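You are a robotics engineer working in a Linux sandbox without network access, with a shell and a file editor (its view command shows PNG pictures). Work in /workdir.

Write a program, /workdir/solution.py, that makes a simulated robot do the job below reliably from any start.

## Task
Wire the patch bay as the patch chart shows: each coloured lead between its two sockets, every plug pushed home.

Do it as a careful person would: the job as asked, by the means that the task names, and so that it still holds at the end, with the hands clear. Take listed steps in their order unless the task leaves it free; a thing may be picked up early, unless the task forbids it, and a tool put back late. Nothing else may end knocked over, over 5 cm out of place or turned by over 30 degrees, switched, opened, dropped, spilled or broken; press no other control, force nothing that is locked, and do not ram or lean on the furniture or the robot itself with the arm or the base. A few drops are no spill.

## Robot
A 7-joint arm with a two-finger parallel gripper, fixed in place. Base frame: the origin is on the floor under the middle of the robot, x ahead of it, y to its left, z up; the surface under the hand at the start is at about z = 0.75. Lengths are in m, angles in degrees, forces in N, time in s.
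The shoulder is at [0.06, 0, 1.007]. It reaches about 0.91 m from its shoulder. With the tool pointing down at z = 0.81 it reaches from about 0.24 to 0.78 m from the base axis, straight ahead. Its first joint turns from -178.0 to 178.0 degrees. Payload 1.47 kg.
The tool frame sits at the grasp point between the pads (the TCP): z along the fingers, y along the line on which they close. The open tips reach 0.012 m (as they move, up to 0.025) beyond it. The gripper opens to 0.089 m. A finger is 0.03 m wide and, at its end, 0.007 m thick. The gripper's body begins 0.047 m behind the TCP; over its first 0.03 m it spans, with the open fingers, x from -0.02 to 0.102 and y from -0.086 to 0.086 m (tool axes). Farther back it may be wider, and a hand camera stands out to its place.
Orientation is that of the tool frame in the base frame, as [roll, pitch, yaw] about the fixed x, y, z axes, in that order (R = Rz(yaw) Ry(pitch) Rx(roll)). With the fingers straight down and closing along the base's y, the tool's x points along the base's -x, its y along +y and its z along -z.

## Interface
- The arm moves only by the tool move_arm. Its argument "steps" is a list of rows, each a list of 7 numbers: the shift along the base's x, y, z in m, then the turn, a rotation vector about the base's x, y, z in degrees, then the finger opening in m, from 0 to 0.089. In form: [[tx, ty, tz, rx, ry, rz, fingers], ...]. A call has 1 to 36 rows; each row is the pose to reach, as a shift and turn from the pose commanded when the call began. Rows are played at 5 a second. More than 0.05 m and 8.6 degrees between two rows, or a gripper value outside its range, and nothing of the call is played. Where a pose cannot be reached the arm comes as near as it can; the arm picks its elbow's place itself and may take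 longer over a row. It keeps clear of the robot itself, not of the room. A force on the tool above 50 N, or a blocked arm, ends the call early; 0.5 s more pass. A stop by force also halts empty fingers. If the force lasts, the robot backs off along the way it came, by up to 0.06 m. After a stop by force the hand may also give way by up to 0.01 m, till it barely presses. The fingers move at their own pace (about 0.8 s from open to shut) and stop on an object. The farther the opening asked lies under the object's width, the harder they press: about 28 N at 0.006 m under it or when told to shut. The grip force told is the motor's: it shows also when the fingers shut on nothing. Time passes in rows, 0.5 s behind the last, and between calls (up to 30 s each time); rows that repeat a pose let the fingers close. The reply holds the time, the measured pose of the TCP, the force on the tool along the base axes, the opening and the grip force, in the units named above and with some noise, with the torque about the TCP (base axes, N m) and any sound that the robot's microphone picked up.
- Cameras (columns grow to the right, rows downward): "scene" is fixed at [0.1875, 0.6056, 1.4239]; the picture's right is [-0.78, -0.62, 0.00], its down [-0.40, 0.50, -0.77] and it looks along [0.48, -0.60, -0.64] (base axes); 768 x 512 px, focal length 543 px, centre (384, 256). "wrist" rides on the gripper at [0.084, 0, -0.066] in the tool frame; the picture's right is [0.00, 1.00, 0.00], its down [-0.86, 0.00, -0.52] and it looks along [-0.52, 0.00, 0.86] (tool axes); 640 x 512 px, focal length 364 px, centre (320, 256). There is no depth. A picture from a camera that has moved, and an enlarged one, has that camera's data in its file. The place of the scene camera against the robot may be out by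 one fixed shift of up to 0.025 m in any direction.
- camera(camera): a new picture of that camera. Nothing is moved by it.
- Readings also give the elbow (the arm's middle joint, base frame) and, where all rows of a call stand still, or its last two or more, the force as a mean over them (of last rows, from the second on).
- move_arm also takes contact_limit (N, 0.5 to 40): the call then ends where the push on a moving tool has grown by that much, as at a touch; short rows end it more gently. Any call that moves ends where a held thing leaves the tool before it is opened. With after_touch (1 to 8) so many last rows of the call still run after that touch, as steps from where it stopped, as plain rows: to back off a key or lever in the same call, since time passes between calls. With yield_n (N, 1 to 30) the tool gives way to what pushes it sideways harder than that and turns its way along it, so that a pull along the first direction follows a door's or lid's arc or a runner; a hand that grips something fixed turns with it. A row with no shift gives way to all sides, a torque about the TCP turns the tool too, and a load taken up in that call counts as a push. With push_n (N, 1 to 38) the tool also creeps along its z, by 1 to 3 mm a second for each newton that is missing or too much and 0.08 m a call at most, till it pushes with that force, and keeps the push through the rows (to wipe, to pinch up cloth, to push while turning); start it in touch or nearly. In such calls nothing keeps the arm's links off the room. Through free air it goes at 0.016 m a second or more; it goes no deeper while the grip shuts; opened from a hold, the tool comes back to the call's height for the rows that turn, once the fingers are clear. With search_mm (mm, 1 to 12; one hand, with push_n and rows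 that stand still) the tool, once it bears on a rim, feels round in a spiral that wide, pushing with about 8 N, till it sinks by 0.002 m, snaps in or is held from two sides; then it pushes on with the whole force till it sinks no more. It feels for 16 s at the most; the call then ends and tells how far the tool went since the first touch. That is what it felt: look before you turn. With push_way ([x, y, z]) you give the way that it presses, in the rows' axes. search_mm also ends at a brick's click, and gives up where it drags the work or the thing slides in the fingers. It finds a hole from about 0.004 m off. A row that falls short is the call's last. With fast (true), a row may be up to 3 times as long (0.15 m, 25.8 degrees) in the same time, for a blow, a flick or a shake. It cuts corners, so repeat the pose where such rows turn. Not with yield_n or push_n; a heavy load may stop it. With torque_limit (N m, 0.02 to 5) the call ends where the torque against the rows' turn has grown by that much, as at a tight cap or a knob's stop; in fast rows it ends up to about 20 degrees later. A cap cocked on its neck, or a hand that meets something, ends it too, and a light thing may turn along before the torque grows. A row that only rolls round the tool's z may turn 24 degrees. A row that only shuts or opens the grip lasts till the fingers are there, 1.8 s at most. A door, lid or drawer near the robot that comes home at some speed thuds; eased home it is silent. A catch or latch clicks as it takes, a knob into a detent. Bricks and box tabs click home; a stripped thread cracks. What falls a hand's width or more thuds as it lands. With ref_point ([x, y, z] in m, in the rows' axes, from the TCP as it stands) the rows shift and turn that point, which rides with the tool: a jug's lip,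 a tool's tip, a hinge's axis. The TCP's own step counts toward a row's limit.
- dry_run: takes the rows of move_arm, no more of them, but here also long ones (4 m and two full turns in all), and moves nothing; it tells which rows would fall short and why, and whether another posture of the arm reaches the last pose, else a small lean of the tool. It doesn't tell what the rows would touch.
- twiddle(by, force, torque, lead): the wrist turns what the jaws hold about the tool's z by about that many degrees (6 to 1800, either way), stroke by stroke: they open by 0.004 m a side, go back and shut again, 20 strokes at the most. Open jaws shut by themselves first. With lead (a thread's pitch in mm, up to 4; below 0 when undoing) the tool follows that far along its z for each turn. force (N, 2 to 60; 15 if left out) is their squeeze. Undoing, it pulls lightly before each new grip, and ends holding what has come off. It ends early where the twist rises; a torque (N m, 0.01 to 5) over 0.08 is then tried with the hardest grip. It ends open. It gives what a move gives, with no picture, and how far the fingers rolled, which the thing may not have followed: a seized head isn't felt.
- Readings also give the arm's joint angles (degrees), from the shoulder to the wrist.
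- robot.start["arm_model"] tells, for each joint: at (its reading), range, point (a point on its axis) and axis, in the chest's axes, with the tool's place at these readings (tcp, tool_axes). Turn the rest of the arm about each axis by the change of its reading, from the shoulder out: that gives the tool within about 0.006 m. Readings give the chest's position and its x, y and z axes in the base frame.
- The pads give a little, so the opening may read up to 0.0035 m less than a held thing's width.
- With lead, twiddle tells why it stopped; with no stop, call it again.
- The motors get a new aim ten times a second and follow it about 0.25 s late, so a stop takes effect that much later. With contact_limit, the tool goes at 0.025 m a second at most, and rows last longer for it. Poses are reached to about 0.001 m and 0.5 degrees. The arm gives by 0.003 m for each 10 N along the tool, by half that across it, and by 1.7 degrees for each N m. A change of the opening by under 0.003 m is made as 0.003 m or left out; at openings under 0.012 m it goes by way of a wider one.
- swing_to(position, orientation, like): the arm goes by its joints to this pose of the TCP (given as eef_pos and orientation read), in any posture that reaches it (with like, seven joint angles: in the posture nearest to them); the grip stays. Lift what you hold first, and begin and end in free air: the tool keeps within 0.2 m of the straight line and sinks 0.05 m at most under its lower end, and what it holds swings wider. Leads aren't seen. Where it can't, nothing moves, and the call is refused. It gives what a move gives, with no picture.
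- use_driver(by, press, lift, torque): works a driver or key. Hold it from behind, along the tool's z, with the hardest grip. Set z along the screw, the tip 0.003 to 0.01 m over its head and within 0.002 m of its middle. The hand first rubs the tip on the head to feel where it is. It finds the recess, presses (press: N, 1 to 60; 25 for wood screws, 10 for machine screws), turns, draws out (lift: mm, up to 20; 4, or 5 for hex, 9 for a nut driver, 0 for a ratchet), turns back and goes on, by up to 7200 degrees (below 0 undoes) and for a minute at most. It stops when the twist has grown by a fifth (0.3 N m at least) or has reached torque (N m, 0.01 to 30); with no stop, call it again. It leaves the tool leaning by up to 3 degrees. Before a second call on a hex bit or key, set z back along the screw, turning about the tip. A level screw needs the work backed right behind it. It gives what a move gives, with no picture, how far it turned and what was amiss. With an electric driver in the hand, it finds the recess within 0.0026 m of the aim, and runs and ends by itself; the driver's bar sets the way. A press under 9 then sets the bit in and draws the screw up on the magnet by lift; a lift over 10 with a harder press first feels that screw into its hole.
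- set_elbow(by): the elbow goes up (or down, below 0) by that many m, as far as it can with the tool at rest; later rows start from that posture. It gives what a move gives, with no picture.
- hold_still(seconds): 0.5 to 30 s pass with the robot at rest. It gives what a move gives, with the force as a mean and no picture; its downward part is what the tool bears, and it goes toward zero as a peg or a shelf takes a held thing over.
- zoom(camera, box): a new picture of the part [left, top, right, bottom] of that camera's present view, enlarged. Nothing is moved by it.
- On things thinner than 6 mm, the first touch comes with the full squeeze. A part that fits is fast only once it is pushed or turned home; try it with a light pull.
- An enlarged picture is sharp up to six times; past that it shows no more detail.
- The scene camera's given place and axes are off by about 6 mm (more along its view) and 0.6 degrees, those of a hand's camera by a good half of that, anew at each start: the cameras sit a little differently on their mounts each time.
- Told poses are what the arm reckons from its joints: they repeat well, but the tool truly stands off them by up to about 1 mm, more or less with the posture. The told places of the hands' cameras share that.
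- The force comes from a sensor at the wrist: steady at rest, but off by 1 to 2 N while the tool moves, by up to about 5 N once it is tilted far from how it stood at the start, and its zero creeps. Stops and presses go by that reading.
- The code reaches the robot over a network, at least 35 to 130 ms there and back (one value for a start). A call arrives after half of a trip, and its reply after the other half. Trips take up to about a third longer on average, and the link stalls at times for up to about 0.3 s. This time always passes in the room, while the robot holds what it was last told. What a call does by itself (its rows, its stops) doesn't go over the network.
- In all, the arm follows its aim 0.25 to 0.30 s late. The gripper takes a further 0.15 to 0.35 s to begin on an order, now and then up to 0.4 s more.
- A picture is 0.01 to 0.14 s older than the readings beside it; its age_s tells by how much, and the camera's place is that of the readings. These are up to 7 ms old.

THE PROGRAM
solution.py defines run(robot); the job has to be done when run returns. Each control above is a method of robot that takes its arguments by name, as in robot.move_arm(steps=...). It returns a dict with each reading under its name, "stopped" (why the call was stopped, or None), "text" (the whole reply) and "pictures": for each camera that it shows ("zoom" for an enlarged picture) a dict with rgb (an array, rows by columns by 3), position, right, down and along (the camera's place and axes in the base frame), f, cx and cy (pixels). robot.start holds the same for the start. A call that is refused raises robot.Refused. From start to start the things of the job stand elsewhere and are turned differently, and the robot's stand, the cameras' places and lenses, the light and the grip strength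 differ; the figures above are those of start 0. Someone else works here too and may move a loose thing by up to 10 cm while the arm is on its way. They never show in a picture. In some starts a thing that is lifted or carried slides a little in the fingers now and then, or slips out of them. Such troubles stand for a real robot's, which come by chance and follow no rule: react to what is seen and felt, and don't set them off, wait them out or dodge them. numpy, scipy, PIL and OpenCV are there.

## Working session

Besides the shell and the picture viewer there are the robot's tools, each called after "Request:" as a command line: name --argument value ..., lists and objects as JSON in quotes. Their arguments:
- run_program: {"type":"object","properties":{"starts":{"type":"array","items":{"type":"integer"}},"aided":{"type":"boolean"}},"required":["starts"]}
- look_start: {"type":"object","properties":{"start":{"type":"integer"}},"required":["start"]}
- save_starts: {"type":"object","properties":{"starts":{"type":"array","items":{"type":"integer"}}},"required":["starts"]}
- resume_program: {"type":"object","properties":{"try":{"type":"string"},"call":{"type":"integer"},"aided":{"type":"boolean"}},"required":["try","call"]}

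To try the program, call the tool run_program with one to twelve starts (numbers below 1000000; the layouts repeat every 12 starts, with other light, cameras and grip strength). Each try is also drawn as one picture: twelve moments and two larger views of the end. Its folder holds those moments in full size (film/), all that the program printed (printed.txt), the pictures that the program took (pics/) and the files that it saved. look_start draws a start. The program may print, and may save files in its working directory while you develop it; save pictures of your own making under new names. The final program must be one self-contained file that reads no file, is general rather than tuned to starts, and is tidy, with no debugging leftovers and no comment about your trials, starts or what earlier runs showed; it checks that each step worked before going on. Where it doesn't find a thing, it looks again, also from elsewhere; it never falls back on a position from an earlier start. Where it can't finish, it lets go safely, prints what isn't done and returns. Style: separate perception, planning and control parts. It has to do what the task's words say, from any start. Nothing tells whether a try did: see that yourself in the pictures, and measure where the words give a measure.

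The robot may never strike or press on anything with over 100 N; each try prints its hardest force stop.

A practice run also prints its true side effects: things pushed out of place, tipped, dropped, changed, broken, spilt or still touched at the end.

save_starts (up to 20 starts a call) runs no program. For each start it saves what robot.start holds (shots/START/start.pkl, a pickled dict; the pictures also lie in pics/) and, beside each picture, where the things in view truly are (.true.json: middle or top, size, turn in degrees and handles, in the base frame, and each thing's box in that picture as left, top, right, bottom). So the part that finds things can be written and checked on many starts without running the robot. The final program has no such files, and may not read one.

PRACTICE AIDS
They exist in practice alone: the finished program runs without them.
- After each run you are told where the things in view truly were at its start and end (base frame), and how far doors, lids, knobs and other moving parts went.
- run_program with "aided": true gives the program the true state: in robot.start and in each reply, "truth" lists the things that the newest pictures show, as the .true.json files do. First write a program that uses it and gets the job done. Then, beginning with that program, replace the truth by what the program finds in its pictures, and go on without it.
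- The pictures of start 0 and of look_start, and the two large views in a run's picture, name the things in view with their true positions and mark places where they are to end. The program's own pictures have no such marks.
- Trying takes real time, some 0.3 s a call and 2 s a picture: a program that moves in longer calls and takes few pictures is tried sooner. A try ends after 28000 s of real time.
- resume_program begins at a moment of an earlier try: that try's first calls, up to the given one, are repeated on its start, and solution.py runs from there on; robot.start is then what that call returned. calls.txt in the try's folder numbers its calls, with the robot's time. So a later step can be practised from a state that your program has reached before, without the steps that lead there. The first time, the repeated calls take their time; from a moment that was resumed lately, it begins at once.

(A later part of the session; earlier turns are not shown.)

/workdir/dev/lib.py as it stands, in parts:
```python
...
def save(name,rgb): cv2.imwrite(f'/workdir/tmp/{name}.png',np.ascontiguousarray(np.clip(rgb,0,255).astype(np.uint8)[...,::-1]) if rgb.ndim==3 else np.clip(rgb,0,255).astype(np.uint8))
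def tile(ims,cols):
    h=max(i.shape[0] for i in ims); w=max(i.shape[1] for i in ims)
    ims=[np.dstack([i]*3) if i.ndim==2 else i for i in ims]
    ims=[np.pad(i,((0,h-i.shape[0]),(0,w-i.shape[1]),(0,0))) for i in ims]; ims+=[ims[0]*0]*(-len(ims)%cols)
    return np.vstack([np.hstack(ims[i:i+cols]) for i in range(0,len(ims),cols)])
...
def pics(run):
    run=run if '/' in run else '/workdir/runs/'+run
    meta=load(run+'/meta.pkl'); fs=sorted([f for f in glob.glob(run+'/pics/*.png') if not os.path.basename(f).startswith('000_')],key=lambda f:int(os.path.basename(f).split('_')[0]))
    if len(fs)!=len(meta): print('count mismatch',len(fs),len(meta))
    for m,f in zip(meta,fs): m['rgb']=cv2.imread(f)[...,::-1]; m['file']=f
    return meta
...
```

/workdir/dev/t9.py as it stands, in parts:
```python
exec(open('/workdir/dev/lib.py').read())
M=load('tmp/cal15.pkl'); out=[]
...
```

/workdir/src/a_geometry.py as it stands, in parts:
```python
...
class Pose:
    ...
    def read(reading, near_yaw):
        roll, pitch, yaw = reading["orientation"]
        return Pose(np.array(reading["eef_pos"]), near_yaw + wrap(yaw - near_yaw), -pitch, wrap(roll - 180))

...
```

```bash
cd /workdir && cut -c1-200 runs/017_start24/trace.txt | grep -v refine_bay | head -150
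```

```text
#0 straighten
#7 straighten
#14    find -> [P([ 0.5433 -0.2538  0.756 ] az180 dr0 [1.04]) P([ 0.5433 -0.3001  0.756 ] az180 dr0 [1.04])]
#14 drag blue P([ 0.5433 -0.2538  0.756 ] az180 dr0 [1.04]) [P([0.4313 0.1475 0.757 ] az98 dr0 ) P([0.4512 0.1452 0.757 ] az98 dr0 )]
#17    pick_up -> P([-0.017   0.      0.0203] az-180 dr10 )
#18 straighten
#19    find -> [P([ 0.393  -0.2452  0.7577] az-112 dr13 [0.95]) P([0.429  0.1181 0.757 ] az99 dr11 [0.91])]
#19 insert blue 6 P([ 0.393  -0.2452  0.7577] az-112 dr13 [0.95])
#22    pick_up -> P([ 0.0019 -0.      0.039 ] az-0 dr-55 )
#24    held P([0.0044 0.0007 0.0398] az-3 dr-52 [0.88]) err [-0.5 -0.6 -0.1] tilt 1 vs 3.4
#26    held P([0.004  0.0015 0.04  ] az-2 dr-54 [0.87]) err [-0.4 -0.8  0.5] tilt 3 vs 2.4
#27    standing_height -> [0.0120 0.5360]
#27 press_home blue 6 0.0120
#28    standing_height -> [0.0000 0.8298]
#30    find -> [P([ 0.3495 -0.0814  0.772 ] az157 dr-29 [1.01])]
#30 insert blue 13 P([ 0.3495 -0.0814  0.772 ] az157 dr-29 [1.01])
#33    pick_up -> P([0.0035 0.     0.033 ] az0 dr-55 )
#35    held P([ 0.0075 -0.0003  0.0371] az-1 dr-54 [0.73]) err [ 0.4 -1.8  0.4] tilt 3 vs 1.3
#37    held P([0.0072 0.0002 0.0359] az3 dr-53 [0.71]) err [ 0.8 -1.4  0.6] tilt 2 vs 1.8
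#38    standing_height -> [0.0110 0.4552]
#38 press_home blue 13 0.0110
#39    standing_height -> [0.0000 0.6567]
#40 straighten
#41    find -> [P([0.4621 0.2017 0.7645] az180 dr-11 [1.]) P([0.4616 0.2469 0.7619] az-179 dr-7 [1.])]
#41 drag white P([0.4621 0.2017 0.7645] az180 dr-11 [1.]) [P([ 0.4133 -0.2203  0.757 ] az-97 dr0 ) P([ 0.4332 -0.2226  0.757 ] az-97 dr0 )]
#44    pick_up -> P([-0.0172  0.      0.0185] az-180 dr9 )
#45 straighten
#46    find -> [P([0.4119 0.1574 0.7561] az104 dr1 [0.94]) P([ 0.4106 -0.2159  0.758 ] az-102 dr-1 [0.92])]
#46 insert white 5 P([ 0.4106 -0.2159  0.758 ] az-102 dr-1 [0.92])
#49    pick_up -> P([0.0022 0.     0.0376] az-0 dr-55 )
#51    held P([-0.0035  0.0011  0.0507] az3 dr-45 [0.52]) err [-12.4  -0.3  -4.5] tilt 1 vs 9.6
#53    held None 
#53 SETBACK the plug or the socket does not show ['insert', 'take_aim']
#54 recover
#54 straighten
#55    find -> [P([ 0.3062 -0.0478  0.756 ] az112 dr1 [0.88]) P([ 0.4387 -0.1276  0.7577] az128 dr-0 [0.83])]
#55 drag white P([ 0.3062 -0.0478  0.756 ] az112 dr1 [0.88]) [P([0.4355 0.1833 0.757 ] az98 dr0 ) P([0.4554 0.181  0.757 ] az98 dr0 )]
#58    pick_up -> P([-0.017   0.      0.0229] az180 dr-9 )
#60    find -> [P([ 0.4479 -0.1242  0.7576] az-150 dr4 [1.01]) P([0.4407 0.169  0.7806] az84 dr-53 [0.92])]
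#60 drag white P([ 0.4479 -0.1242  0.7576] az-150 dr4 [1.01]) [P([ 0.4133 -0.2203  0.757 ] az-97 dr0 ) P([ 0.4332 -0.2226  0.757 ] az-97 dr0 )]
#63    pick_up -> P([-0.0173 -0.      0.0184] az180 dr10 )
#64 straighten
#65    find -> [P([0.4296 0.0427 0.7573] az50 dr1 [0.95]) P([ 0.4109 -0.184   0.7574] az58 dr0 [0.83])]
#65 drag white P([0.4296 0.0427 0.7573] az50 dr1 [0.95]) [P([0.4355 0.1833 0.757 ] az98 dr0 ) P([0.4554 0.181  0.757 ] az98 dr0 )]
#68    pick_up -> P([ 0.017  -0.      0.0225] az-0 dr-9 )
#69 straighten
#70    find -> [P([ 0.3832 -0.1272  0.7577] az-172 dr5 [1.03]) P([0.4469 0.1698 0.756 ] az72 dr2 [0.92])]
#70 drag white P([ 0.3832 -0.1272  0.7577] az-172 dr5 [1.03]) [P([ 0.4133 -0.2203  0.757 ] az-97 dr0 ) P([ 0.4332 -0.2226  0.757 ] az-97 dr0 )]
#73    pick_up -> P([-0.0162 -0.      0.0185] az180 dr10 )
#75    find -> [P([0.4271 0.0507 0.758 ] az53 dr0 [0.97]) P([ 0.4068 -0.2142  0.7561] az-114 dr2 [0.95])]
#75 drag white P([0.4271 0.0507 0.758 ] az53 dr0 [0.97]) [P([0.4355 0.1833 0.757 ] az98 dr0 ) P([0.4554 0.181  0.757 ] az98 dr0 )]
#78    pick_up -> P([0.0179 0.     0.023 ] az-0 dr-10 )
#80    find -> [P([ 0.384  -0.124   0.7578] az-172 dr7 [1.03]) P([0.4441 0.18   0.7561] az76 dr1 [0.91])]
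#80 drag white P([ 0.384  -0.124   0.7578] az-172 dr7 [1.03]) [P([ 0.4133 -0.2203  0.757 ] az-97 dr0 ) P([ 0.4332 -0.2226  0.757 ] az-97 dr0 )]
#83    pick_up -> P([-0.0164 -0.      0.0177] az180 dr10 )
#85    find -> [P([0.4252 0.0446 0.758 ] az52 dr3 [0.97]) P([ 0.4069 -0.2156  0.7561] az-111 dr2 [0.95])]
#85 drag white P([0.4252 0.0446 0.758 ] az52 dr3 [0.97]) [P([0.4355 0.1833 0.757 ] az98 dr0 ) P([0.4554 0.181  0.757 ] az98 dr0 )]
#88    pick_up -> P([0.0175 0.     0.0229] az-0 dr-9 )
#90    find -> [P([ 0.3847 -0.1266  0.7579] az-171 dr6 [1.01]) P([0.4445 0.1802 0.7561] az76 dr1 [0.92])]
#90 drag white P([ 0.3847 -0.1266  0.7579] az-171 dr6 [1.01]) [P([ 0.4133 -0.2203  0.757 ] az-97 dr0 ) P([ 0.4332 -0.2226  0.757 ] az-97 dr0 )]
#93    pick_up -> P([-0.0167 -0.      0.0181] az180 dr10 )
#95    find -> [P([ 0.4682 -0.4205  0.7564] az-171 dr-0 [1.06]) P([ 0.4609 -0.3745  0.7562] az-171 dr0 [1.05])]
#95 drag purple P([ 0.4609 -0.3745  0.7562] az-171 dr0 [1.05]) [P([0.4396 0.2191 0.757 ] az98 dr0 ) P([0.4595 0.2168 0.757 ] az98 dr0 )]
#98    pick_up -> P([-0.0168 -0.      0.0183] az180 dr10 )
#101 straighten
#102    find -> [P([0.4138 0.2629 0.7573] az101 dr-0 [1.02]) P([ 0.4334 -0.1334  0.7563] az-96 dr-0 [0.85])]
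#102 insert purple 4 P([ 0.4334 -0.1334  0.7563] az-96 dr-0 [0.85])
#105    pick_up -> P([0.0032 0.     0.0371] az0 dr-50 )
#105 SETBACK stopped in row 15: the held thing left the tool; the commanded pose is now the measured one ['insert', 'move']
#106 recover
#106 straighten
#107    find -> [P([ 0.4345 -0.1269  0.7562] az-91 dr0 [1.06]) P([0.3717 0.2119 0.7562] az122 dr0 [1.02])]
#107 insert purple 4 P([ 0.4345 -0.1269  0.7562] az-91 dr0 [1.06])
#110    pick_up -> P([0.002  0.     0.0369] az-0 dr-55 )
#112    held P([0.0051 0.0012 0.0379] az-1 dr-57 [0.77]) 
#114    held P([0.0045 0.0011 0.0376] az-3 dr-52 [0.78]) 
#115    standing_height -> [0.0130 0.5533]
#115 press_home purple 4 0.0130
#116    standing_height -> [0.0040 1.0331]
#117    standing_height -> [0.0030 0.9349]
#117 SETBACK stopped in row 4: the force on the tool changed by as much as was asked; the commanded pose now lies on the row's line, as far along as the tool got ['insert', 'press_home', 'let_go', 'mo
#118 recover
#118 straighten
#119    find -> [P([0.4024 0.0578 0.7576] az145 dr4 [1.05])]
#119 drag purple P([0.4024 0.0578 0.7576] az145 dr4 [1.05]) [P([0.4522 0.1135 0.757 ] az118 dr0 ) P([0.4747 0.0936 0.757 ] az118 dr0 )]
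#122    pick_up -> P([-0.0062  0.      0.0195] az180 dr1 )
#123 straighten
#124    find -> [P([0.4547 0.1156 0.756 ] az119 dr3 [1.06])]
#124 insert purple 15 P([0.4547 0.1156 0.756 ] az119 dr3 [1.06])
#127    pick_up -> P([ 0.0067 -0.      0.0343] az0 dr-45 )
#129    held P([0.0075 0.0013 0.0311] az2 dr-46 [0.58]) 
#129 SETBACK the plug or the socket does not show ['insert', 'take_aim']
#130 recover
#130 straighten
#131    find -> [P([0.4751 0.0918 0.7562] az156 dr-0 [1.06])]
#131 insert purple 15 P([0.4751 0.0918 0.7562] az156 dr-0 [1.06])
#134    pick_up -> P([0.0061 0.     0.0336] az-0 dr-45 )
#136    held P([0.0083 0.0018 0.0312] az1 dr-46 [0.54]) 
#138    held P([0.0071 0.0008 0.0329] az0 dr-47 [0.54]) 
#139    standing_height -> [0.0120 0.4385]
#139 press_home purple 15 0.0120
#140    standing_height -> [-0.0010 0.7783]
#141 straighten
#142    find -> [P([0.4801 0.3035 0.756 ] az178 dr2 [0.97]) P([0.4811 0.349  0.756 ] az179 dr1 [0.97])]
#142 drag green P([0.4801 0.3035 0.756 ] az178 dr2 [0.97]) [P([ 0.4216 -0.1487  0.757 ] az-97 dr0 ) P([ 0.4415 -0.151   0.757 ] az-97 dr0 )]
#145    pick_up -> P([-0.0166  0.      0.0198] az-180 dr10 )
#146 straighten
#147    find -> [P([ 0.397  -0.0815  0.7569] az-106 dr10 [0.89]) P([0.4533 0.294  0.7586] az90 dr14 [0.86])]
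#147 insert green 3 P([ 0.397  -0.0815  0.7569] az-106 dr10 [0.89])
#150    pick_up -> P([-0.0002  0.      0.038 ] az0 dr-55 )
#152    held P([0.0037 0.0008 0.0365] az-3 dr-54 [0.75]) err [ 2.7 -1.1  1.1] tilt 3 vs 2.1
#154    held P([0.0028 0.0008 0.0368] az-4 dr-51 [0.78]) err [ 1.7 -0.5  1.4] tilt 2 vs 4.5
#155    standing_height -> [0.0190 0.4333]
#157    held P([0.004  0.0005 0.0357] az-4 dr-50 [0.74]) err [ 2.6 -0.7  1.2] tilt 1 vs 2.9
#159    held P([0.0025 0.0009 0.0388] az-4 dr-50 [0.78]) err [ 0.  -1.3  0.9] tilt 3 vs 2.9
#160    standing_height -> [0.0200 0.4265]
#160 SETBACK the plug does not enter the socket ['insert']
#161 recover
#161 straighten
#162    find -> [P([0.2944 0.0795 0.757 ] az115 dr-2 [0.88]) P([ 0.4603 -0.0477  0.7604] az-74 dr17 [0.83])]
#162 drag green P([0.2944 0.0795 0.757 ] az115 dr-2 [0.88]) [P([0.4438 0.2548 0.757 ] az98 dr0 ) P([0.4636 0.2525 0.757 ] az98 dr0 )]
#165    pick_up -> P([0.0114 0.     0.0272] az0 dr-22 )
#165 SETBACK stopped in row 17: the force on the tool changed by as much as was asked; the commanded pose now lies on the row's line, as far along as the tool got ['drag', 'move']
#166 recover
#166 straighten
#167    find -> [P([0.2964 0.0816 0.7565] az114 dr-1 [0.86]) P([ 0.4654 -0.0573  0.7561] az-98 dr0 [0.85])]
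#167 drag green P([0.2964 0.0816 0.7565] az114 dr-1 [0.86]) [P([0.4438 0.2548 0.757 ] az98 dr0 ) P([0.4636 0.2525 0.757 ] az98 dr0 )]
#170    pick_up -> P([0.0098 0.     0.0283] az-0 dr-22 )
#172    find -> [P([ 0.4539 -0.0416  0.7561] az-138 dr-0 [0.98]) P([0.45   0.2551 0.756 ] az76 dr3 [0.81])]
#172 drag green P([ 0.4539 -0.0416  0.7561] az-138 dr-0 [0.98]) [P([ 0.4216 -0.1487  0.757 ] az-97 dr0 ) P([ 0.4415 -0.151   0.757 ] az-97 dr0 )]
#175    pick_up -> P([-0.0134  0.      0.0182] az180 dr29 )
#175 SETBACK stopped in row 13: the force on the tool changed by as much as was asked; the commanded pose now lies on the row's line, as far along as the tool got ['drag', 'move']
#176 recover
#176 straighten
#177    find -> [P([0.4338 0.1329 0.756 ] az61 dr0 [0.93]) P([ 0.4683 -0.0497  0.756 ] az-106 dr0 [0.89])]
#177 drag green P([0.4338 0.1329 0.756 ] az61 dr0 [0.93]) [P([0.4438 0.2548 0.757 ] az98 dr0 ) P([0.4636 0.2525 0.757 ] az98 dr0 )]
#180    pick_up -> P([ 0.0055 -0.      0.0302] az-0 dr-33 )
#182    find -> [P([ 0.4647 -0.0406  0.7562] az-135 dr-0 [0.96]) P([0.4502 0.2549 0.7561] az77 dr3 [0.84])]
#182 drag green P([ 0.4647 -0.0406  0.7562] az-135 dr-0 [0.96]) [P([ 0.4216 -0.1487  0.757 ] az-97 dr0 ) P([ 0.4415 -0.151   0.757 ] az-97 dr0 )]
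#185 SETBACK stopped in row 7: the force on the tool changed by as much as was asked; the commanded pose now lies on the row's line, as far along as the tool got ['drag', 'pick_up', 'move']
#186 recover
#186 straighten
#187    find -> [P([ 0.4646 -0.041   0.7565] az-136 dr-1 [1.01]) P([0.4498 0.2508 0.7595] az77 dr16 [0.83])]
#187 drag green P([ 0.4646 -0.041   0.7565] az-136 dr-1 [1.01]) [P([ 0.4216 -0.1487  0.757 ] az-97 dr0 ) P([ 0.4415 -0.151   0.757 ] az-97 dr0 )]
#190    pick_up -> P([-0.0141 -0.      0.0188] az180 dr30 )
#192    find -> [P([0.4341 0.1274 0.7561] az56 dr-0 [0.95]) P([ 0.4184 -0.1484  0.7597] az-115 dr-6 [0.9])]
#192 drag green P([0.4341 0.1274 0.7561] az56 dr-0 [0.95]) [P([0.4438 0.2548 0.757 ] az98 dr0 ) P([0.4636 0.2525 0.757 ] az98 dr0 )]
#195    pick_up -> P([-0.0022  0.      0.0239] az0 dr-30 )
#197    find -> [P([ 0.4338 -0.0981  0.756 ] az-132 dr-0 [0.93]) P([0.4483 0.2229 0.7561] az74 dr0 [0.8])]
#197 drag green P([ 0.4338 -0.0981  0.756 ] az-132 dr-0 [0.93]) [P([ 0.4216 -0.1487  0.757 ] az-97 dr0 ) P([ 0.4415 -0.151   0.757 ] az-97 dr0 )]
```

View /workdir/runs/017_start24/film.png

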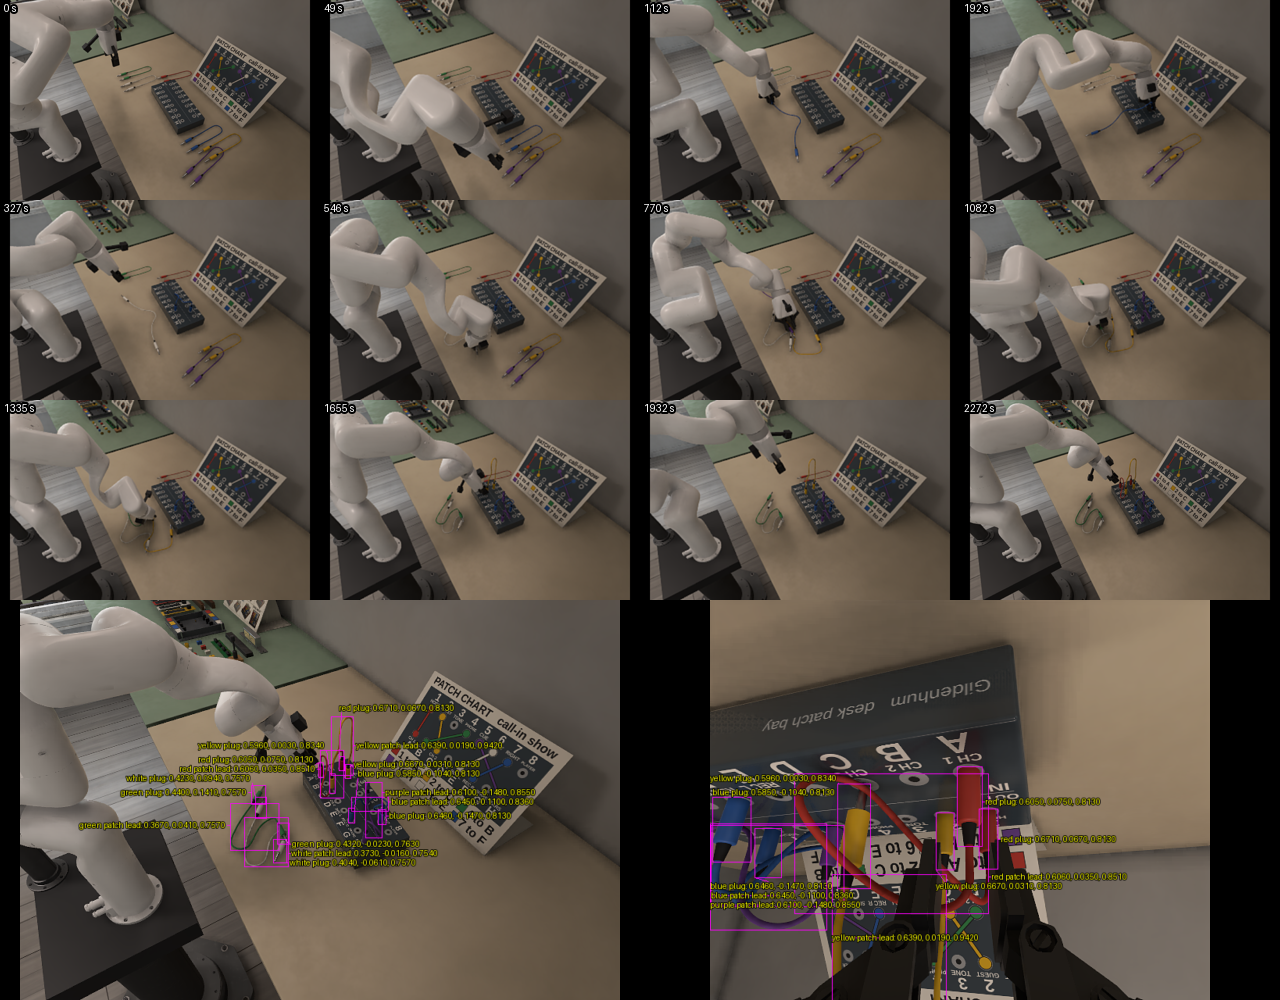

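```bash
cd /workdir && cut -c1-170 runs/017_start24/trace.txt | grep -v refine_bay | tail -n +151 | grep -v "straighten\|recover" | sed 's/stopped in row/row/; s/the force on the tool changed by as much as was asked; the commanded pose now lies on the row.s line, as far along as the tool got/LIMIT/' | cut -c1-130 | head -70; cat > dev/snaps.py <<'E'
exec(open('/workdir/dev/lib.py').read())
# usage: snaps.py run tag|indices cols width [from to]
run=sys.argv[1]; M=pics(run); sel=sys.argv[2]; cols=int(sys.argv[3]); w=int(sys.argv[4])
idx=[int(x) for x in sel.split(',')] if sel[0].isdigit() else [i for i,m in enumerate(M) if m['tag'].startswith(sel)]
if len(sys.argv)>5: idx=[i for i in idx if int(sys.argv[5])<=i<=int(sys.argv[6])]
ims=[]
for i in idx:
    im=M[i]['rgb']; im=cv2.resize(im,(w,int(w*im.shape[0]/im.shape[1])),interpolation=cv2.INTER_AREA)
    im=np.clip(im*1.25,0,255).astype(np.uint8)
    cv2.putText(im,str(i),(4,16),0,0.55,(0,255,255),2); ims.append(im)
save('v',tile(ims,cols)); print(idx)
E
python3 dev/snaps.py 017_start24 snap 4 400 0 141
```

```text
#200    pick_up -> P([-0.017  -0.      0.0187] az180 dr10 )
#202    find -> [P([ 0.4983 -0.0478  0.7577] az55 dr2 [0.99]) P([ 0.4987 -0.1848  0.7652] az-123 dr26 [0.79])]
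#202 drag yellow P([ 0.4983 -0.0478  0.7577] az55 dr2 [0.99]) [P([0.452  0.3263 0.757 ] az98 dr0 ) P([0.4719 0.324  0.757 ] az98 d
#205    pick_up -> P([0.0168 0.     0.0224] az0 dr-9 )
#207    find -> [P([0.4589 0.305  0.7563] az82 dr-0 [1.03]) P([ 0.3946 -0.0865  0.7562] az-71 dr8 [0.99])]
#207 insert yellow 1 P([ 0.3946 -0.0865  0.7562] az-71 dr8 [0.99])
#210    pick_up -> P([ 0.005 -0.     0.035] az-0 dr-50 )
#212    held P([0.0078 0.0011 0.0341] az1 dr-54 [1.06]) err [ 3.4 -1.2  1. ] tilt 0 vs 3.6
#214    held P([0.0082 0.0007 0.0339] az-1 dr-52 [1.05]) err [4.1 0.2 1. ] tilt 3 vs 1.4
#215    standing_height -> [0.0120 0.8554]
#215 press_home yellow 1 0.0120
#216    standing_height -> [0.0000 0.9742]
#218    find -> [P([0.3813 0.1136 0.7677] az170 dr30 [0.93])]
#218 insert yellow 10 P([0.3813 0.1136 0.7677] az170 dr30 [0.93])
#221    pick_up -> P([0.0044 0.     0.0317] az0 dr-55 )
#223    held P([ 0.0116 -0.      0.0234] az-3 dr-57 [0.56]) err [12.2 -1.9  4.7] tilt 4 vs 2.8
#225    held P([0.0104 0.0005 0.024 ] az-2 dr-58 [0.54]) err [10.5 -2.2  4.5] tilt 7 vs 1.0
#226    standing_height -> [0.0230 0.8677]
#228    held P([0.0099 0.0014 0.0187] az-1 dr-58 [0.56]) 
#230    held P([0.0087 0.0015 0.0196] az-1 dr-57 [0.57]) err [12.3 -1.8  6.2] tilt 9 vs 1.6
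#231    standing_height -> [0.0240 0.8518]
#231 SETBACK the plug does not enter the socket ['insert']
#239 SETBACK a plug is nowhere to be seen ['find']
#247 SETBACK a plug is nowhere to be seen ['find']
#255 SETBACK a plug is nowhere to be seen ['find']
#263 SETBACK a plug is nowhere to be seen ['find']
#271 SETBACK a plug is nowhere to be seen ['find']
#279 SETBACK a plug is nowhere to be seen ['find']
#287 SETBACK a plug is nowhere to be seen ['find']
#289    find -> [P([0.6877 0.196  0.7603] az171 dr-4 [1.07]) P([0.6813 0.1509 0.7639] az171 dr-11 [1.04])]
#289 drag red P([0.6813 0.1509 0.7639] az171 dr-11 [1.04]) [P([ 0.434  -0.0415  0.757 ] az-97 dr0 ) P([ 0.4539 -0.0438  0.757 ] az
#292    pick_up -> P([-0.0173  0.      0.0187] az-180 dr0 )
#294    find -> [P([ 0.4425 -0.0982  0.7579] az-109 dr-1 [1.07]) P([0.4716 0.2722 0.7562] az97 dr-0 [1.03])]
#294 insert red 0 P([ 0.4425 -0.0982  0.7579] az-109 dr-1 [1.07])
#297    pick_up -> P([ 0.0032 -0.      0.0358] az-0 dr-50 )
#299    held P([0.0068 0.0005 0.0364] az-4 dr-51 [1.03]) err [ 3.4 -1.   1.4] tilt 1 vs 2.4
#301    held P([0.0072 0.001  0.0362] az-3 dr-50 [1.01]) err [ 4.  -0.3  1.1] tilt 2 vs 1.9
#302    standing_height -> [0.0120 0.7017]
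#302 press_home red 0 0.0120
#303    standing_height -> [0.0000 0.9049]
#305    find -> [P([0.6526 0.2229 0.7571] az52 dr6 [1.07])]
#305 drag red P([0.6526 0.2229 0.7571] az52 dr6 [1.07]) [P([0.4688 0.2566 0.757 ] az118 dr0 ) P([0.4912 0.2367 0.757 ] az118 dr0 )
#308    pick_up -> P([0.0181 0.     0.0203] az0 dr-11 )
#308 SETBACK row 17: LIMIT ['drag'
#310    find -> [P([0.6527 0.2238 0.758 ] az54 dr1 [1.04])]
#310 drag red P([0.6527 0.2238 0.758 ] az54 dr1 [1.04]) [P([0.4688 0.2566 0.757 ] az118 dr0 ) P([0.4912 0.2367 0.757 ] az118 dr0 )
#313    pick_up -> P([ 0.0129 -0.      0.0273] az-0 dr-22 )
#315    find -> [P([0.4714 0.2569 0.7653] az119 dr-13 [1.05])]
#315 insert red 8 P([0.4714 0.2569 0.7653] az119 dr-13 [1.05])
#318    pick_up -> P([0.0031 0.     0.035 ] az0 dr-55 )
#320    held P([0.0035 0.0007 0.0326] az-8 dr-57 [0.52]) err [ 2.9 -2.7  0.9] tilt 0 vs 4.7
#322    held P([0.0029 0.     0.0324] az-15 dr-57 [0.49]) err [ 3.1 -2.2  1.4] tilt 2 vs 8.1
#323    standing_height -> [0.0120 0.6632]
#323 press_home red 8 0.0120
#324    standing_height -> [0.0000 0.7999]
[18, 29, 40, 45, 54, 59, 64, 69, 74, 79, 84, 89, 94, 99, 106, 118, 123, 130, 141]
```

View /workdir/tmp/v.png

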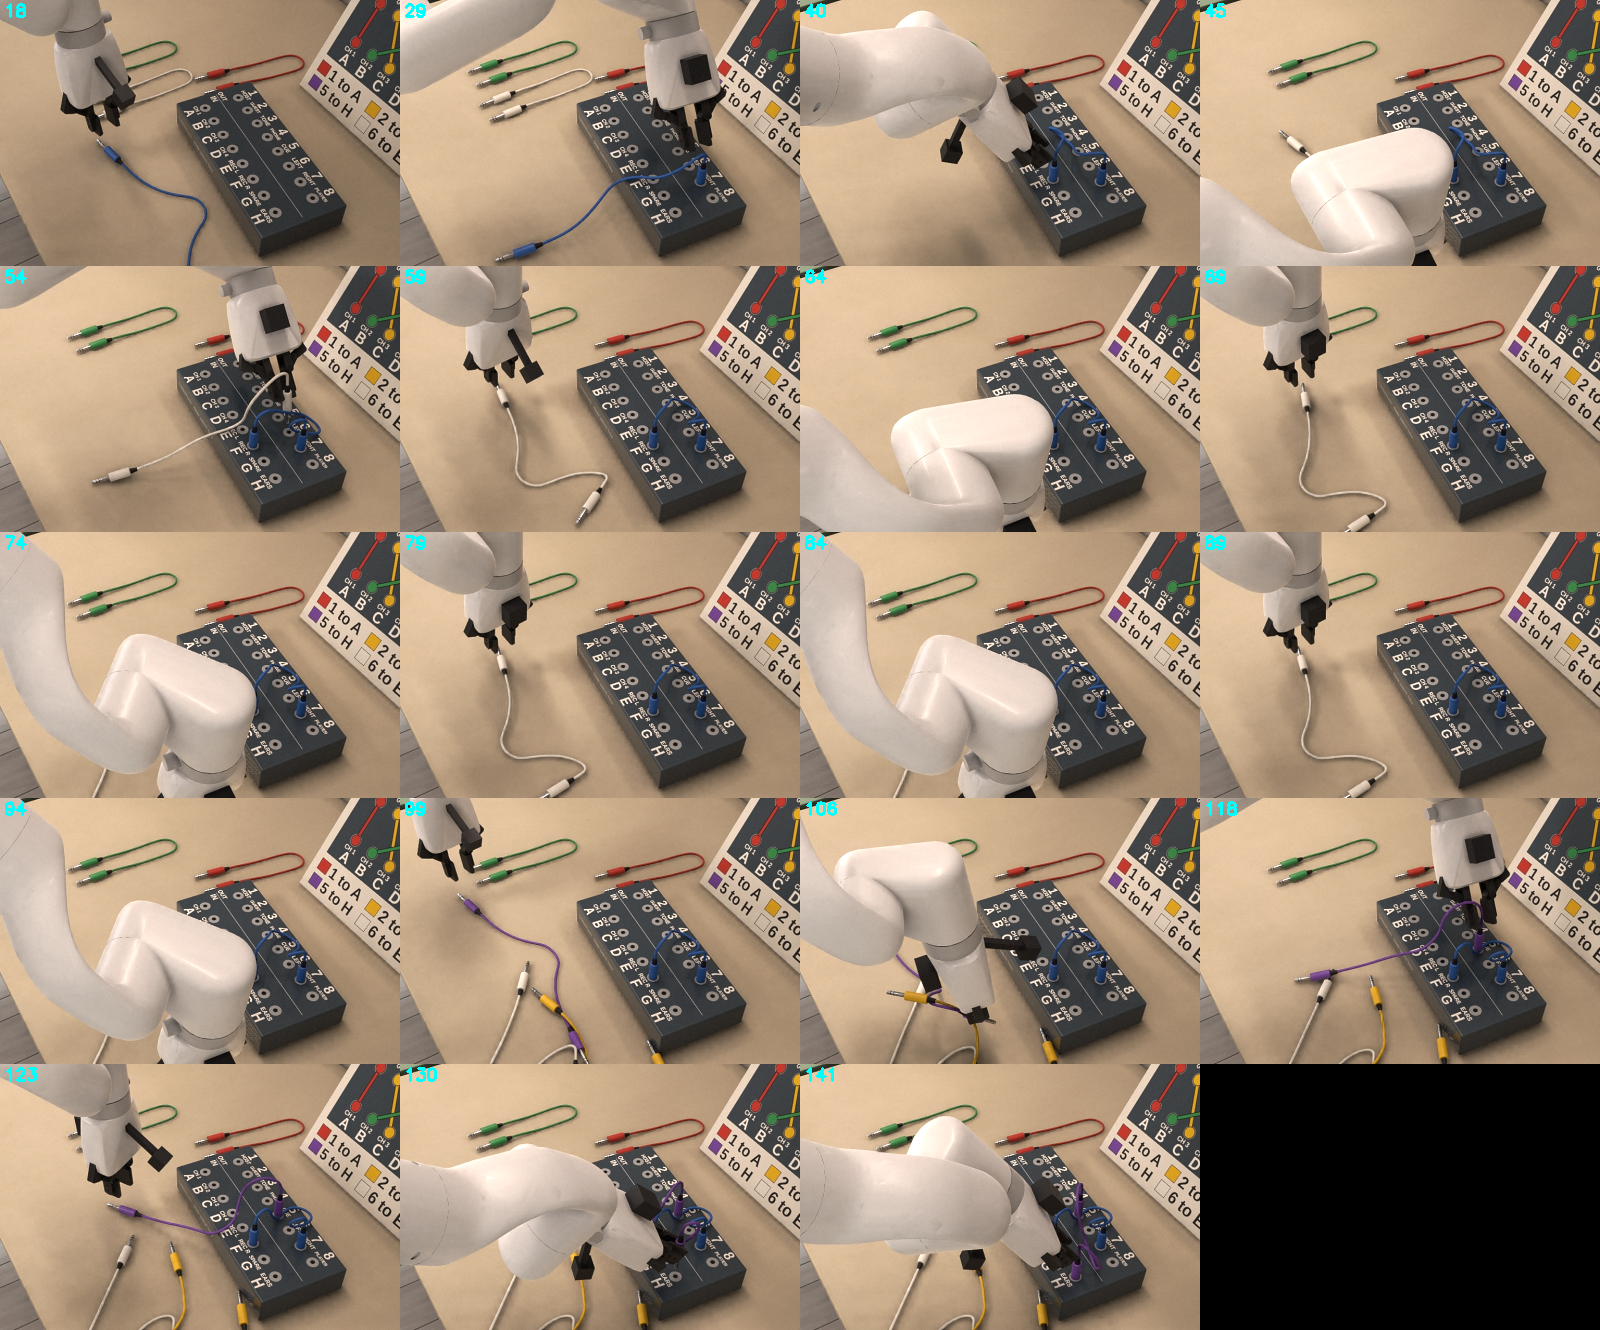

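```bash
cd /workdir && python3 dev/snaps.py 017_start24 26,37,51,53,114,129,138,154,214,223,301,322 4 420
```

```text
[26, 37, 51, 53, 114, 129, 138, 154, 214, 223, 301, 322]
```

View /workdir/tmp/v.png

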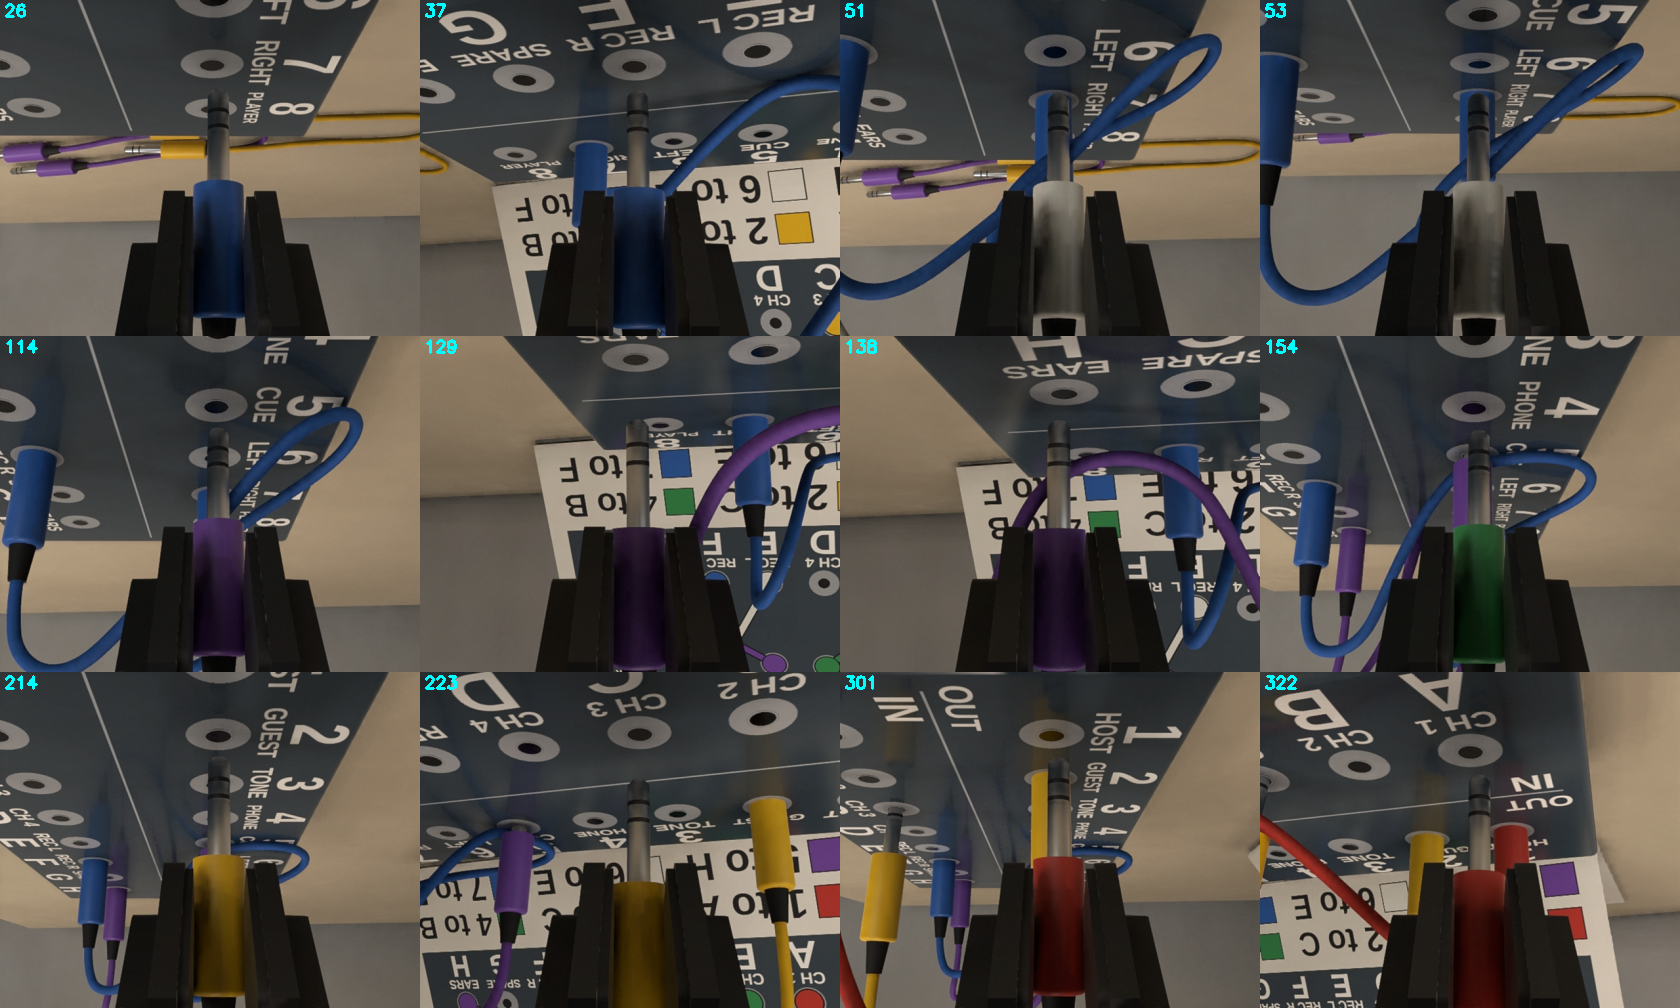

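```bash
cd /workdir && cat > dev/mv.py <<'E'
import sys,re
run,a,b=sys.argv[1],int(sys.argv[2]),int(sys.argv[3]); on=False; n=0
J=len(sys.argv)>4
for l in open(f'/workdir/runs/{run}/moves.txt'):
    if not l.startswith('--'):
        n+=1; k=int(l.split()[1]); on=a<=k<=b
        if ' camera ' in l or ' zoom ' in l: continue
        l=f'c{n} '+l.split(' ',1)[1]
    if on:
        l=l.replace('move_arm ','').replace("'",'').replace('the force on the tool changed by as much as was asked','LIMIT').replace(', push_way: [0, 0, -1]','').replace('steps: ','').replace('contact_limit','cl').replace('mean force','mf')
        l=re.sub(r'; the commanded pose[^\]]*','',l).replace(', ',' ')
        if not J: l=re.sub(r'\[(-?[\d.]+ ){6}-?[\d.]+\]','',l)
        print(l.rstrip()[:260])
E
python3 dev/mv.py 017_start24 150 155; python3 dev/mv.py 017_start24 114 117;  python3 dev/mv.py 017_start24 105 105; python3 dev/mv.py 017_start24 165 165 j;  python3 dev/mv.py 017_start24 308 308 j
```

```text
c473 150 {9 cl: 6} [0.4061 -0.0534 0.778] [179.5 -55.2 -107.4] [0.1 -0.1 -0.7] 0.0255
c474 150 {3} [0.4061 -0.0535 0.7781] [179.6 -55.2 -107.4] [0.2 -0.2 -0.4] 0.0141  [mf: [0.2 -0.2 -0.53]]
--    pick_up -> P([-0.0002  0.      0.038 ] az0 dr-55 )
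c475 150 {36 cl: 7} [0.4643 0.0172 0.8966] [179.7 34.9 83.2] [0.1 -0.2 -1.2] 0.0136
c476 150 {16 cl: 7} [0.6614 -0.0167 0.8846] [179.7 34.9 83.1] [0.2 0.1 -0.8] 0.0136
--    refine_bay -> F([ 0.6246 -0.0519  0.8061] -6.6)
--    held P([0.0037 0.0008 0.0365] az-3 dr-54 [0.75]) err [ 2.7 -1.1  1.1] tilt 3 vs 2.1
c479 152 {5} [0.662 -0.0205 0.8764] [-179.8 35.8 83.4] [0.4 0.0 -0.8] 0.0136  [mf: [0.4 -0.15 -0.84]]
--    refine_bay -> F([ 0.6246 -0.0518  0.8062] -6.6)
--    held P([0.0028 0.0008 0.0368] az-4 dr-51 [0.78]) err [ 1.7 -0.5  1.4] tilt 2 vs 4.5
c482 154 {5} [0.6625 -0.0177 0.87] [-179.9 39.2 83.4] [0.4 -0.4 -0.9] 0.0136  [mf: [0.33 -0.36 -0.87]]
c483 154 {3 push_n: 10.13 search_mm: 4} [0.6621 -0.0169 0.8547] [-179.1 39.5 83.5] [-0.4 -0.1 -1.1] 0.0136  [mf: [-1.35 0.35 3.69] the tool went since the first touch: [-0.0003 0.0005 -0.0111] stopped in row 3: it sank and bears again or is held from two sides
c484 154 {6 push_n: 1.0 yield_n: 1} [0.6621 -0.0168 0.8546] [-179.1 39.6 83.4] [-0.8 -0.3 1.9] 0.0136  [mf: [-0.92 -0.16 1.26]]
--    standing_height -> [0.0190 0.4333]
c486 155 {7} [0.6625 -0.017 0.881] [-179.9 39.4 83.5] [0.2 -0.2 -1.1] 0.0136
--    held P([0.0045 0.0011 0.0376] az-3 dr-52 [0.78])
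c351 114 {5} [0.6576 -0.0541 0.8722] [-179.8 37.9 83.5] [0.1 0.2 -0.4] 0.0141  [mf: [-0.03 0.21 -0.35]]
c352 114 {3 push_n: 10.65 search_mm: 4} [0.6572 -0.0541 0.8502] [-179.4 38.5 83.5] [0.1 0.1 -0.1] 0.0141  [mf: [-1.1 1.05 4.38] the tool went since the first touch: [-0.0009 -0.0006 -0.0173] stopped in row 3: it sank and bears again or is held from two sides]
c353 114 {6 push_n: 1.0 yield_n: 1} [0.6572 -0.054 0.8502] [-179.4 38.6 83.5] [0.0 -0.2 0.2] 0.0141  [mf: [-0.37 0.0 1.07]]
--    standing_height -> [0.0130 0.5533]
c355 115 {3} [0.6572 -0.054 0.8502] [-179.4 38.6 83.5] [0.1 -0.1 -0.4] 0.0205  [mf: [0.02 -0.04 -0.37]]
-- press_home purple 4 0.0130
c356 115 {7 cl: 6} [0.6551 -0.0738 0.8533] [180.0 35.0 83.3] [0.1 0.0 -0.2] 0.0205  [mf: [0.07 0.03 -0.21]]
c357 115 {3} [0.6548 -0.0739 0.8533] [-179.9 35.0 83.4] [-1.0 -0.1 0.2] 0.0141  [mf: [-0.64 -0.02 0.11]]
c358 115 {14 push_n: 21.79 yield_n: 1} [0.6543 -0.0738 0.8444] [179.7 35.1 83.5] [-0.6 -0.5 21.3] 0.0141  [mf: [-2.5 -0.32 16.89]]
c359 115 {6 push_n: 1.0 yield_n: 1} [0.6541 -0.0737 0.8449] [179.9 35.3 83.5] [0.9 0.6 3.4] 0.0141  [mf: [3.3 -0.33 5.63]]
c360 115 {3} [0.6542 -0.0737 0.8449] [180.0 35.2 83.6] [0.2 0.2 -0.4] 0.0205  [mf: [0.01 0.05 -0.31]]
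--    standing_height -> [0.0040 1.0331]
c362 116 {8 cl: 6} [0.6531 -0.0752 0.8709] [-179.5 35.0 83.9] [0.0 0.1 -2.3] 0.0205  [mf: [0.18 0.08 -2.37]]
c363 116 {3} [0.6536 -0.0759 0.8737] [-179.9 35.2 83.6] [1.0 -0.9 2.5] 0.0077  [mf: [0.77 -0.61 0.65]]
c364 116 {14 push_n: 19.63 yield_n: 1} [0.6544 -0.076 0.872] [179.2 35.1 83.1] [-0.5 -0.3 19.6] 0.0077  [mf: [-1.55 -0.48 17.4]]
c365 116 {6 push_n: 1.0 yield_n: 1} [0.6536 -0.0761 0.8724] [-179.7 35.1 83.8] [0.5 0.3 3.1] 0.0077  [mf: [2.34 -0.16 4.93]]
c366 116 {3} [0.6526 -0.0765 0.8701] [-179.7 35.1 83.8] [0.4 -0.1 0.0] 0.0211  [mf: [0.11 0.07 0.74]]
--    standing_height -> [0.0030 0.9349]
c368 117 {7 cl: 6} [0.6545 -0.0655 0.8864] [-179.8 35.1 83.7] [-0.2 0.0 -1.0] 0.0211  ["stopped in row 4: LIMIT]
-- SETBACK stopped in row 4: LIMIT]
c323 105 {8 cl: 6} [0.4369 -0.1033 0.778] [180.0 -51.4 -96.8] [0.1 0.3 -0.3] 0.0255
c324 105 {3} [0.437 -0.1033 0.7782] [180.0 -51.5 -96.8] [-0.3 0.4 -0.1] 0.0132  [mf: [-0.27 0.41 -0.15]]
--    pick_up -> P([0.0032 0.     0.0371] az0 dr-50 )
c325 105 {36 cl: 7} [0.435 -0.116 0.8492] [179.9 -9.1 -13.5] [-0.2 0.0 -0.3] 0.0132  [stopped in row 15: the held thing left the tool]
-- SETBACK stopped in row 15: the held thing left the tool]
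c515 165 {9 cl: 6} [0.3033 0.0617 0.779] [179.9 -20.2 114.7] [-0.1 -0.2 -0.3] 0.026 [44.0 -16.7 -45.6 167.1 11.9 33.7 -124.7]
c516 165 {3} [0.3033 0.0617 0.779] [179.9 -20.2 114.7] [-0.4 -0.3 -0.2] 0.0136 [43.9 -16.7 -45.6 167.1 11.9 33.7 -124.6] [mf: [-0.29 -0.23 -0.08]]
--    pick_up -> P([0.0114 0.     0.0272] az0 dr-22 )
c517 165 {17 cl: 7} [0.4466 0.2333 0.78] [179.6 -22.6 98.7] [0.2 0.3 0.1] 0.0136 [58.6 17.7 -33.6 134.3 57.3 37.7 -120.4] ["stopped in row 17: LIMIT]
-- SETBACK stopped in row 17: LIMIT]
c925 308 {8 cl: 6} [0.6376 0.2056 0.7762] [-179.8 -9.9 51.7] [-0.5 0.1 -0.3] 0.026 [-123.3 -48.7 132.9 97.8 54.8 49.2 -67.0]
c926 308 {3} [0.6375 0.2056 0.7763] [-179.8 -9.9 51.8] [-0.7 -0.1 -0.4] 0.0136 [-123.3 -48.7 132.8 97.8 54.8 49.2 -67.0] [mf: [-0.52 -0.08 -0.45]]
--    pick_up -> P([0.0181 0.     0.0203] az0 dr-11 )
c927 308 {17 cl: 7} [0.4779 0.2369 0.7777] [-179.7 -11.0 118.5] [-0.8 0.0 0.2] 0.0136 [-113.0 -27.6 137.6 122.9 43.3 45.4 -124.2] ["stopped in row 17: LIMIT]
-- SETBACK stopped in row 17: LIMIT]
```

```bash
cd /workdir && cat > dev/tr.sh <<'E'
#!/bin/bash
grep -v "refine_bay -> F\|straighten\|recover" /workdir/runs/$1/trace.txt | sed 's/stopped in row/row/; s/the force on the tool changed by as much as was asked; the commanded pose now lies on the row.s line, as far along as the tool got/LIMIT/; s/; the commanded pose is now the measured one//; s/  */ /g; s/\[ /[/g; s/\(0\.[0-9][0-9][0-9]\)[0-9]/\1/g' | awk -v a=${2:-0} -v b=${3:-9999} '{k=substr($1,2)+0; if (k>=a && k<=b) print}' | cut -c1-${4:-125}
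E
chmod +x dev/tr.sh; dev/tr.sh 017_start26 0 200 | grep -v "pick_up -\|held P" | head -70
```

```text
#14 find -> [P([0.564 -0.142 0.756] az-179 dr-1 [1.01]) P([0.565 -0.189 0.756] az-179 dr0 [0.99])]
#14 drag blue P([0.564 -0.142 0.756] az-179 dr-1 [1.01]) [P([0.322 0.179 0.757 ] az117 dr0 ) P([0.333 0.183 0.757 ] az117 dr0
#19 find -> [P([0.351 -0.179 0.756] az-107 dr1 [0.95]) P([0.324 0.170 0.760] az118 dr18 [0.84])]
#19 insert blue 6 P([0.351 -0.179 0.756] az-107 dr1 [0.95])
#27 standing_height -> [0.012 0.707]
#27 press_home blue 6 0.012
#28 standing_height -> [-0.001 0.835]
#30 find -> [P([0.325 -0.036 0.756] az172 dr0 [0.98])]
#30 insert blue 13 P([0.325 -0.036 0.756] az172 dr0 [0.98])
#38 standing_height -> [0.013 0.399]
#43 standing_height -> [0.013 0.425]
#43 press_home blue 13 0.013
#44 standing_height -> [-0.001 0.654]
#46 find -> [P([0.651 0.344 0.790] az166 dr-22 [0.78]) P([0.663 0.387 0.764] az168 dr-11 [0.73])]
#46 drag white P([0.651 0.344 0.790] az166 dr-22 [0.78]) [P([0.415 -0.175 0.757 ] az-78 dr0 ) P([0.434 -0.170 0.757 ] az-78 d
#56 find -> [P([0.473 0.251 0.806] az68 dr-21 [0.69]) P([0.407 -0.166 0.769] az-92 dr4 [0.72])]
#56 drag white P([0.473 0.251 0.806] az68 dr-21 [0.69]) [P([0.322 0.214 0.757 ] az117 dr0 ) P([0.326 0.218 0.757 ] az117 dr0 
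#59 SETBACK row 8: LIMIT ['drag', 'pick_up', 'move']
#66 find -> [P([0.476 0.247 0.796] az67 dr-18 [0.67]) P([0.407 -0.171 0.758 ] az-91 dr3 [0.7])]
#66 drag white P([0.476 0.247 0.796] az67 dr-18 [0.67]) [P([0.322 0.214 0.757 ] az117 dr0 ) P([0.326 0.218 0.757 ] az117 dr0 
#69 SETBACK row 8: LIMIT ['drag', 'pick_up', 'move']
#76 find -> [P([0.474 0.249 0.803] az68 dr-20 [0.68]) P([0.407 -0.171 0.757] az-92 dr2 [0.68])]
#76 drag white P([0.474 0.249 0.803] az68 dr-20 [0.68]) [P([0.322 0.214 0.757 ] az117 dr0 ) P([0.326 0.218 0.757 ] az117 dr0 
#79 SETBACK row 9: LIMIT ['drag', 'pick_up', 'move']
#82 find -> [P([0.403 -0.168 0.792] az-90 dr37 [0.63]) P([0.407 -0.171 0.757] az-91 dr2 [0.72])]
#82 drag white P([0.403 -0.168 0.792] az-90 dr37 [0.63]) [P([0.322 0.214 0.757 ] az117 dr0 ) P([0.326 0.218 0.757 ] az117 dr0
#89 find -> [P([0.378 0.133 0.772] az17 dr12 [0.73]) P([0.484 0.238 0.757] az57 dr0 [0.63])]
#89 drag white P([0.378 0.133 0.772] az17 dr12 [0.73]) [P([0.415 -0.175 0.757 ] az-78 dr0 ) P([0.434 -0.170 0.757 ] az-78 dr0
#94 find -> [P([0.411 0.120 0.805] az144 dr-41 [0.71]) P([0.416 -0.176 0.757] az-73 dr2 [0.69])]
#94 insert white 5 P([0.416 -0.176 0.757] az-73 dr2 [0.69])
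#102 standing_height -> [0.013 0.162]
#107 standing_height -> [0.012 0.140]
#107 SETBACK the plug does not enter the socket ['insert']
#117 SETBACK a plug is nowhere to be seen ['find']
#121 find -> [P([0.378 0.048 0.801] az166 dr-27 [0.81]) P([0.376 0.041 0.762] az172 dr19 [0.78])]
#121 drag white P([0.376 0.041 0.762] az172 dr19 [0.78]) [P([0.415 -0.175 0.757 ] az-78 dr0 ) P([0.434 -0.170 0.757 ] az-78 d
#124 SETBACK row 23: the force on the tool passed its limit at 50 N (the readings are from after the stop) ['drag', 'move']
#127 find -> [P([0.373 0.039 0.798] az167 dr-24 [0.82]) P([0.515 -0.019 0.845] az-44 dr21 [0.65])]
#127 drag white P([0.373 0.039 0.798] az167 dr-24 [0.82]) [P([0.322 0.214 0.757 ] az117 dr0 ) P([0.326 0.218 0.757 ] az117 dr
#132 find -> [P([0.656 -0.370 0.756] az-149 dr0 [1.01]) P([0.632 -0.329 0.756] az-151 dr-1 [1.01])]
#132 drag purple P([0.632 -0.329 0.756] az-151 dr-1 [1.01]) [P([0.322 0.249 0.757 ] az117 dr0 ) P([0.322 0.253 0.757 ] az117 
#137 find -> [P([0.420 -0.073 0.756 ] az-84 dr-0 [0.95]) P([0.32 0.302 0.755] az118 dr7 [0.8])]
#137 insert purple 4 P([0.420 -0.073 0.756 ] az-84 dr-0 [0.95])
#145 standing_height -> [0.012 0.596]
#145 press_home purple 4 0.012
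#146 standing_height -> [-0.001 0.900]
#148 find -> [P([0.303 0.102 0.756] az157 dr-0 [0.95])]
#148 insert purple 15 P([0.303 0.102 0.756] az157 dr-0 [0.95])
#156 standing_height -> [0.012 0.313]
#161 standing_height -> [0.011 0.306]
#161 SETBACK the plug does not enter the socket ['insert']
#169 SETBACK a plug is nowhere to be seen ['find']
#177 SETBACK a plug is nowhere to be seen ['find']
#185 SETBACK a plug is nowhere to be seen ['find']
#193 SETBACK a plug is nowhere to be seen ['find']
```

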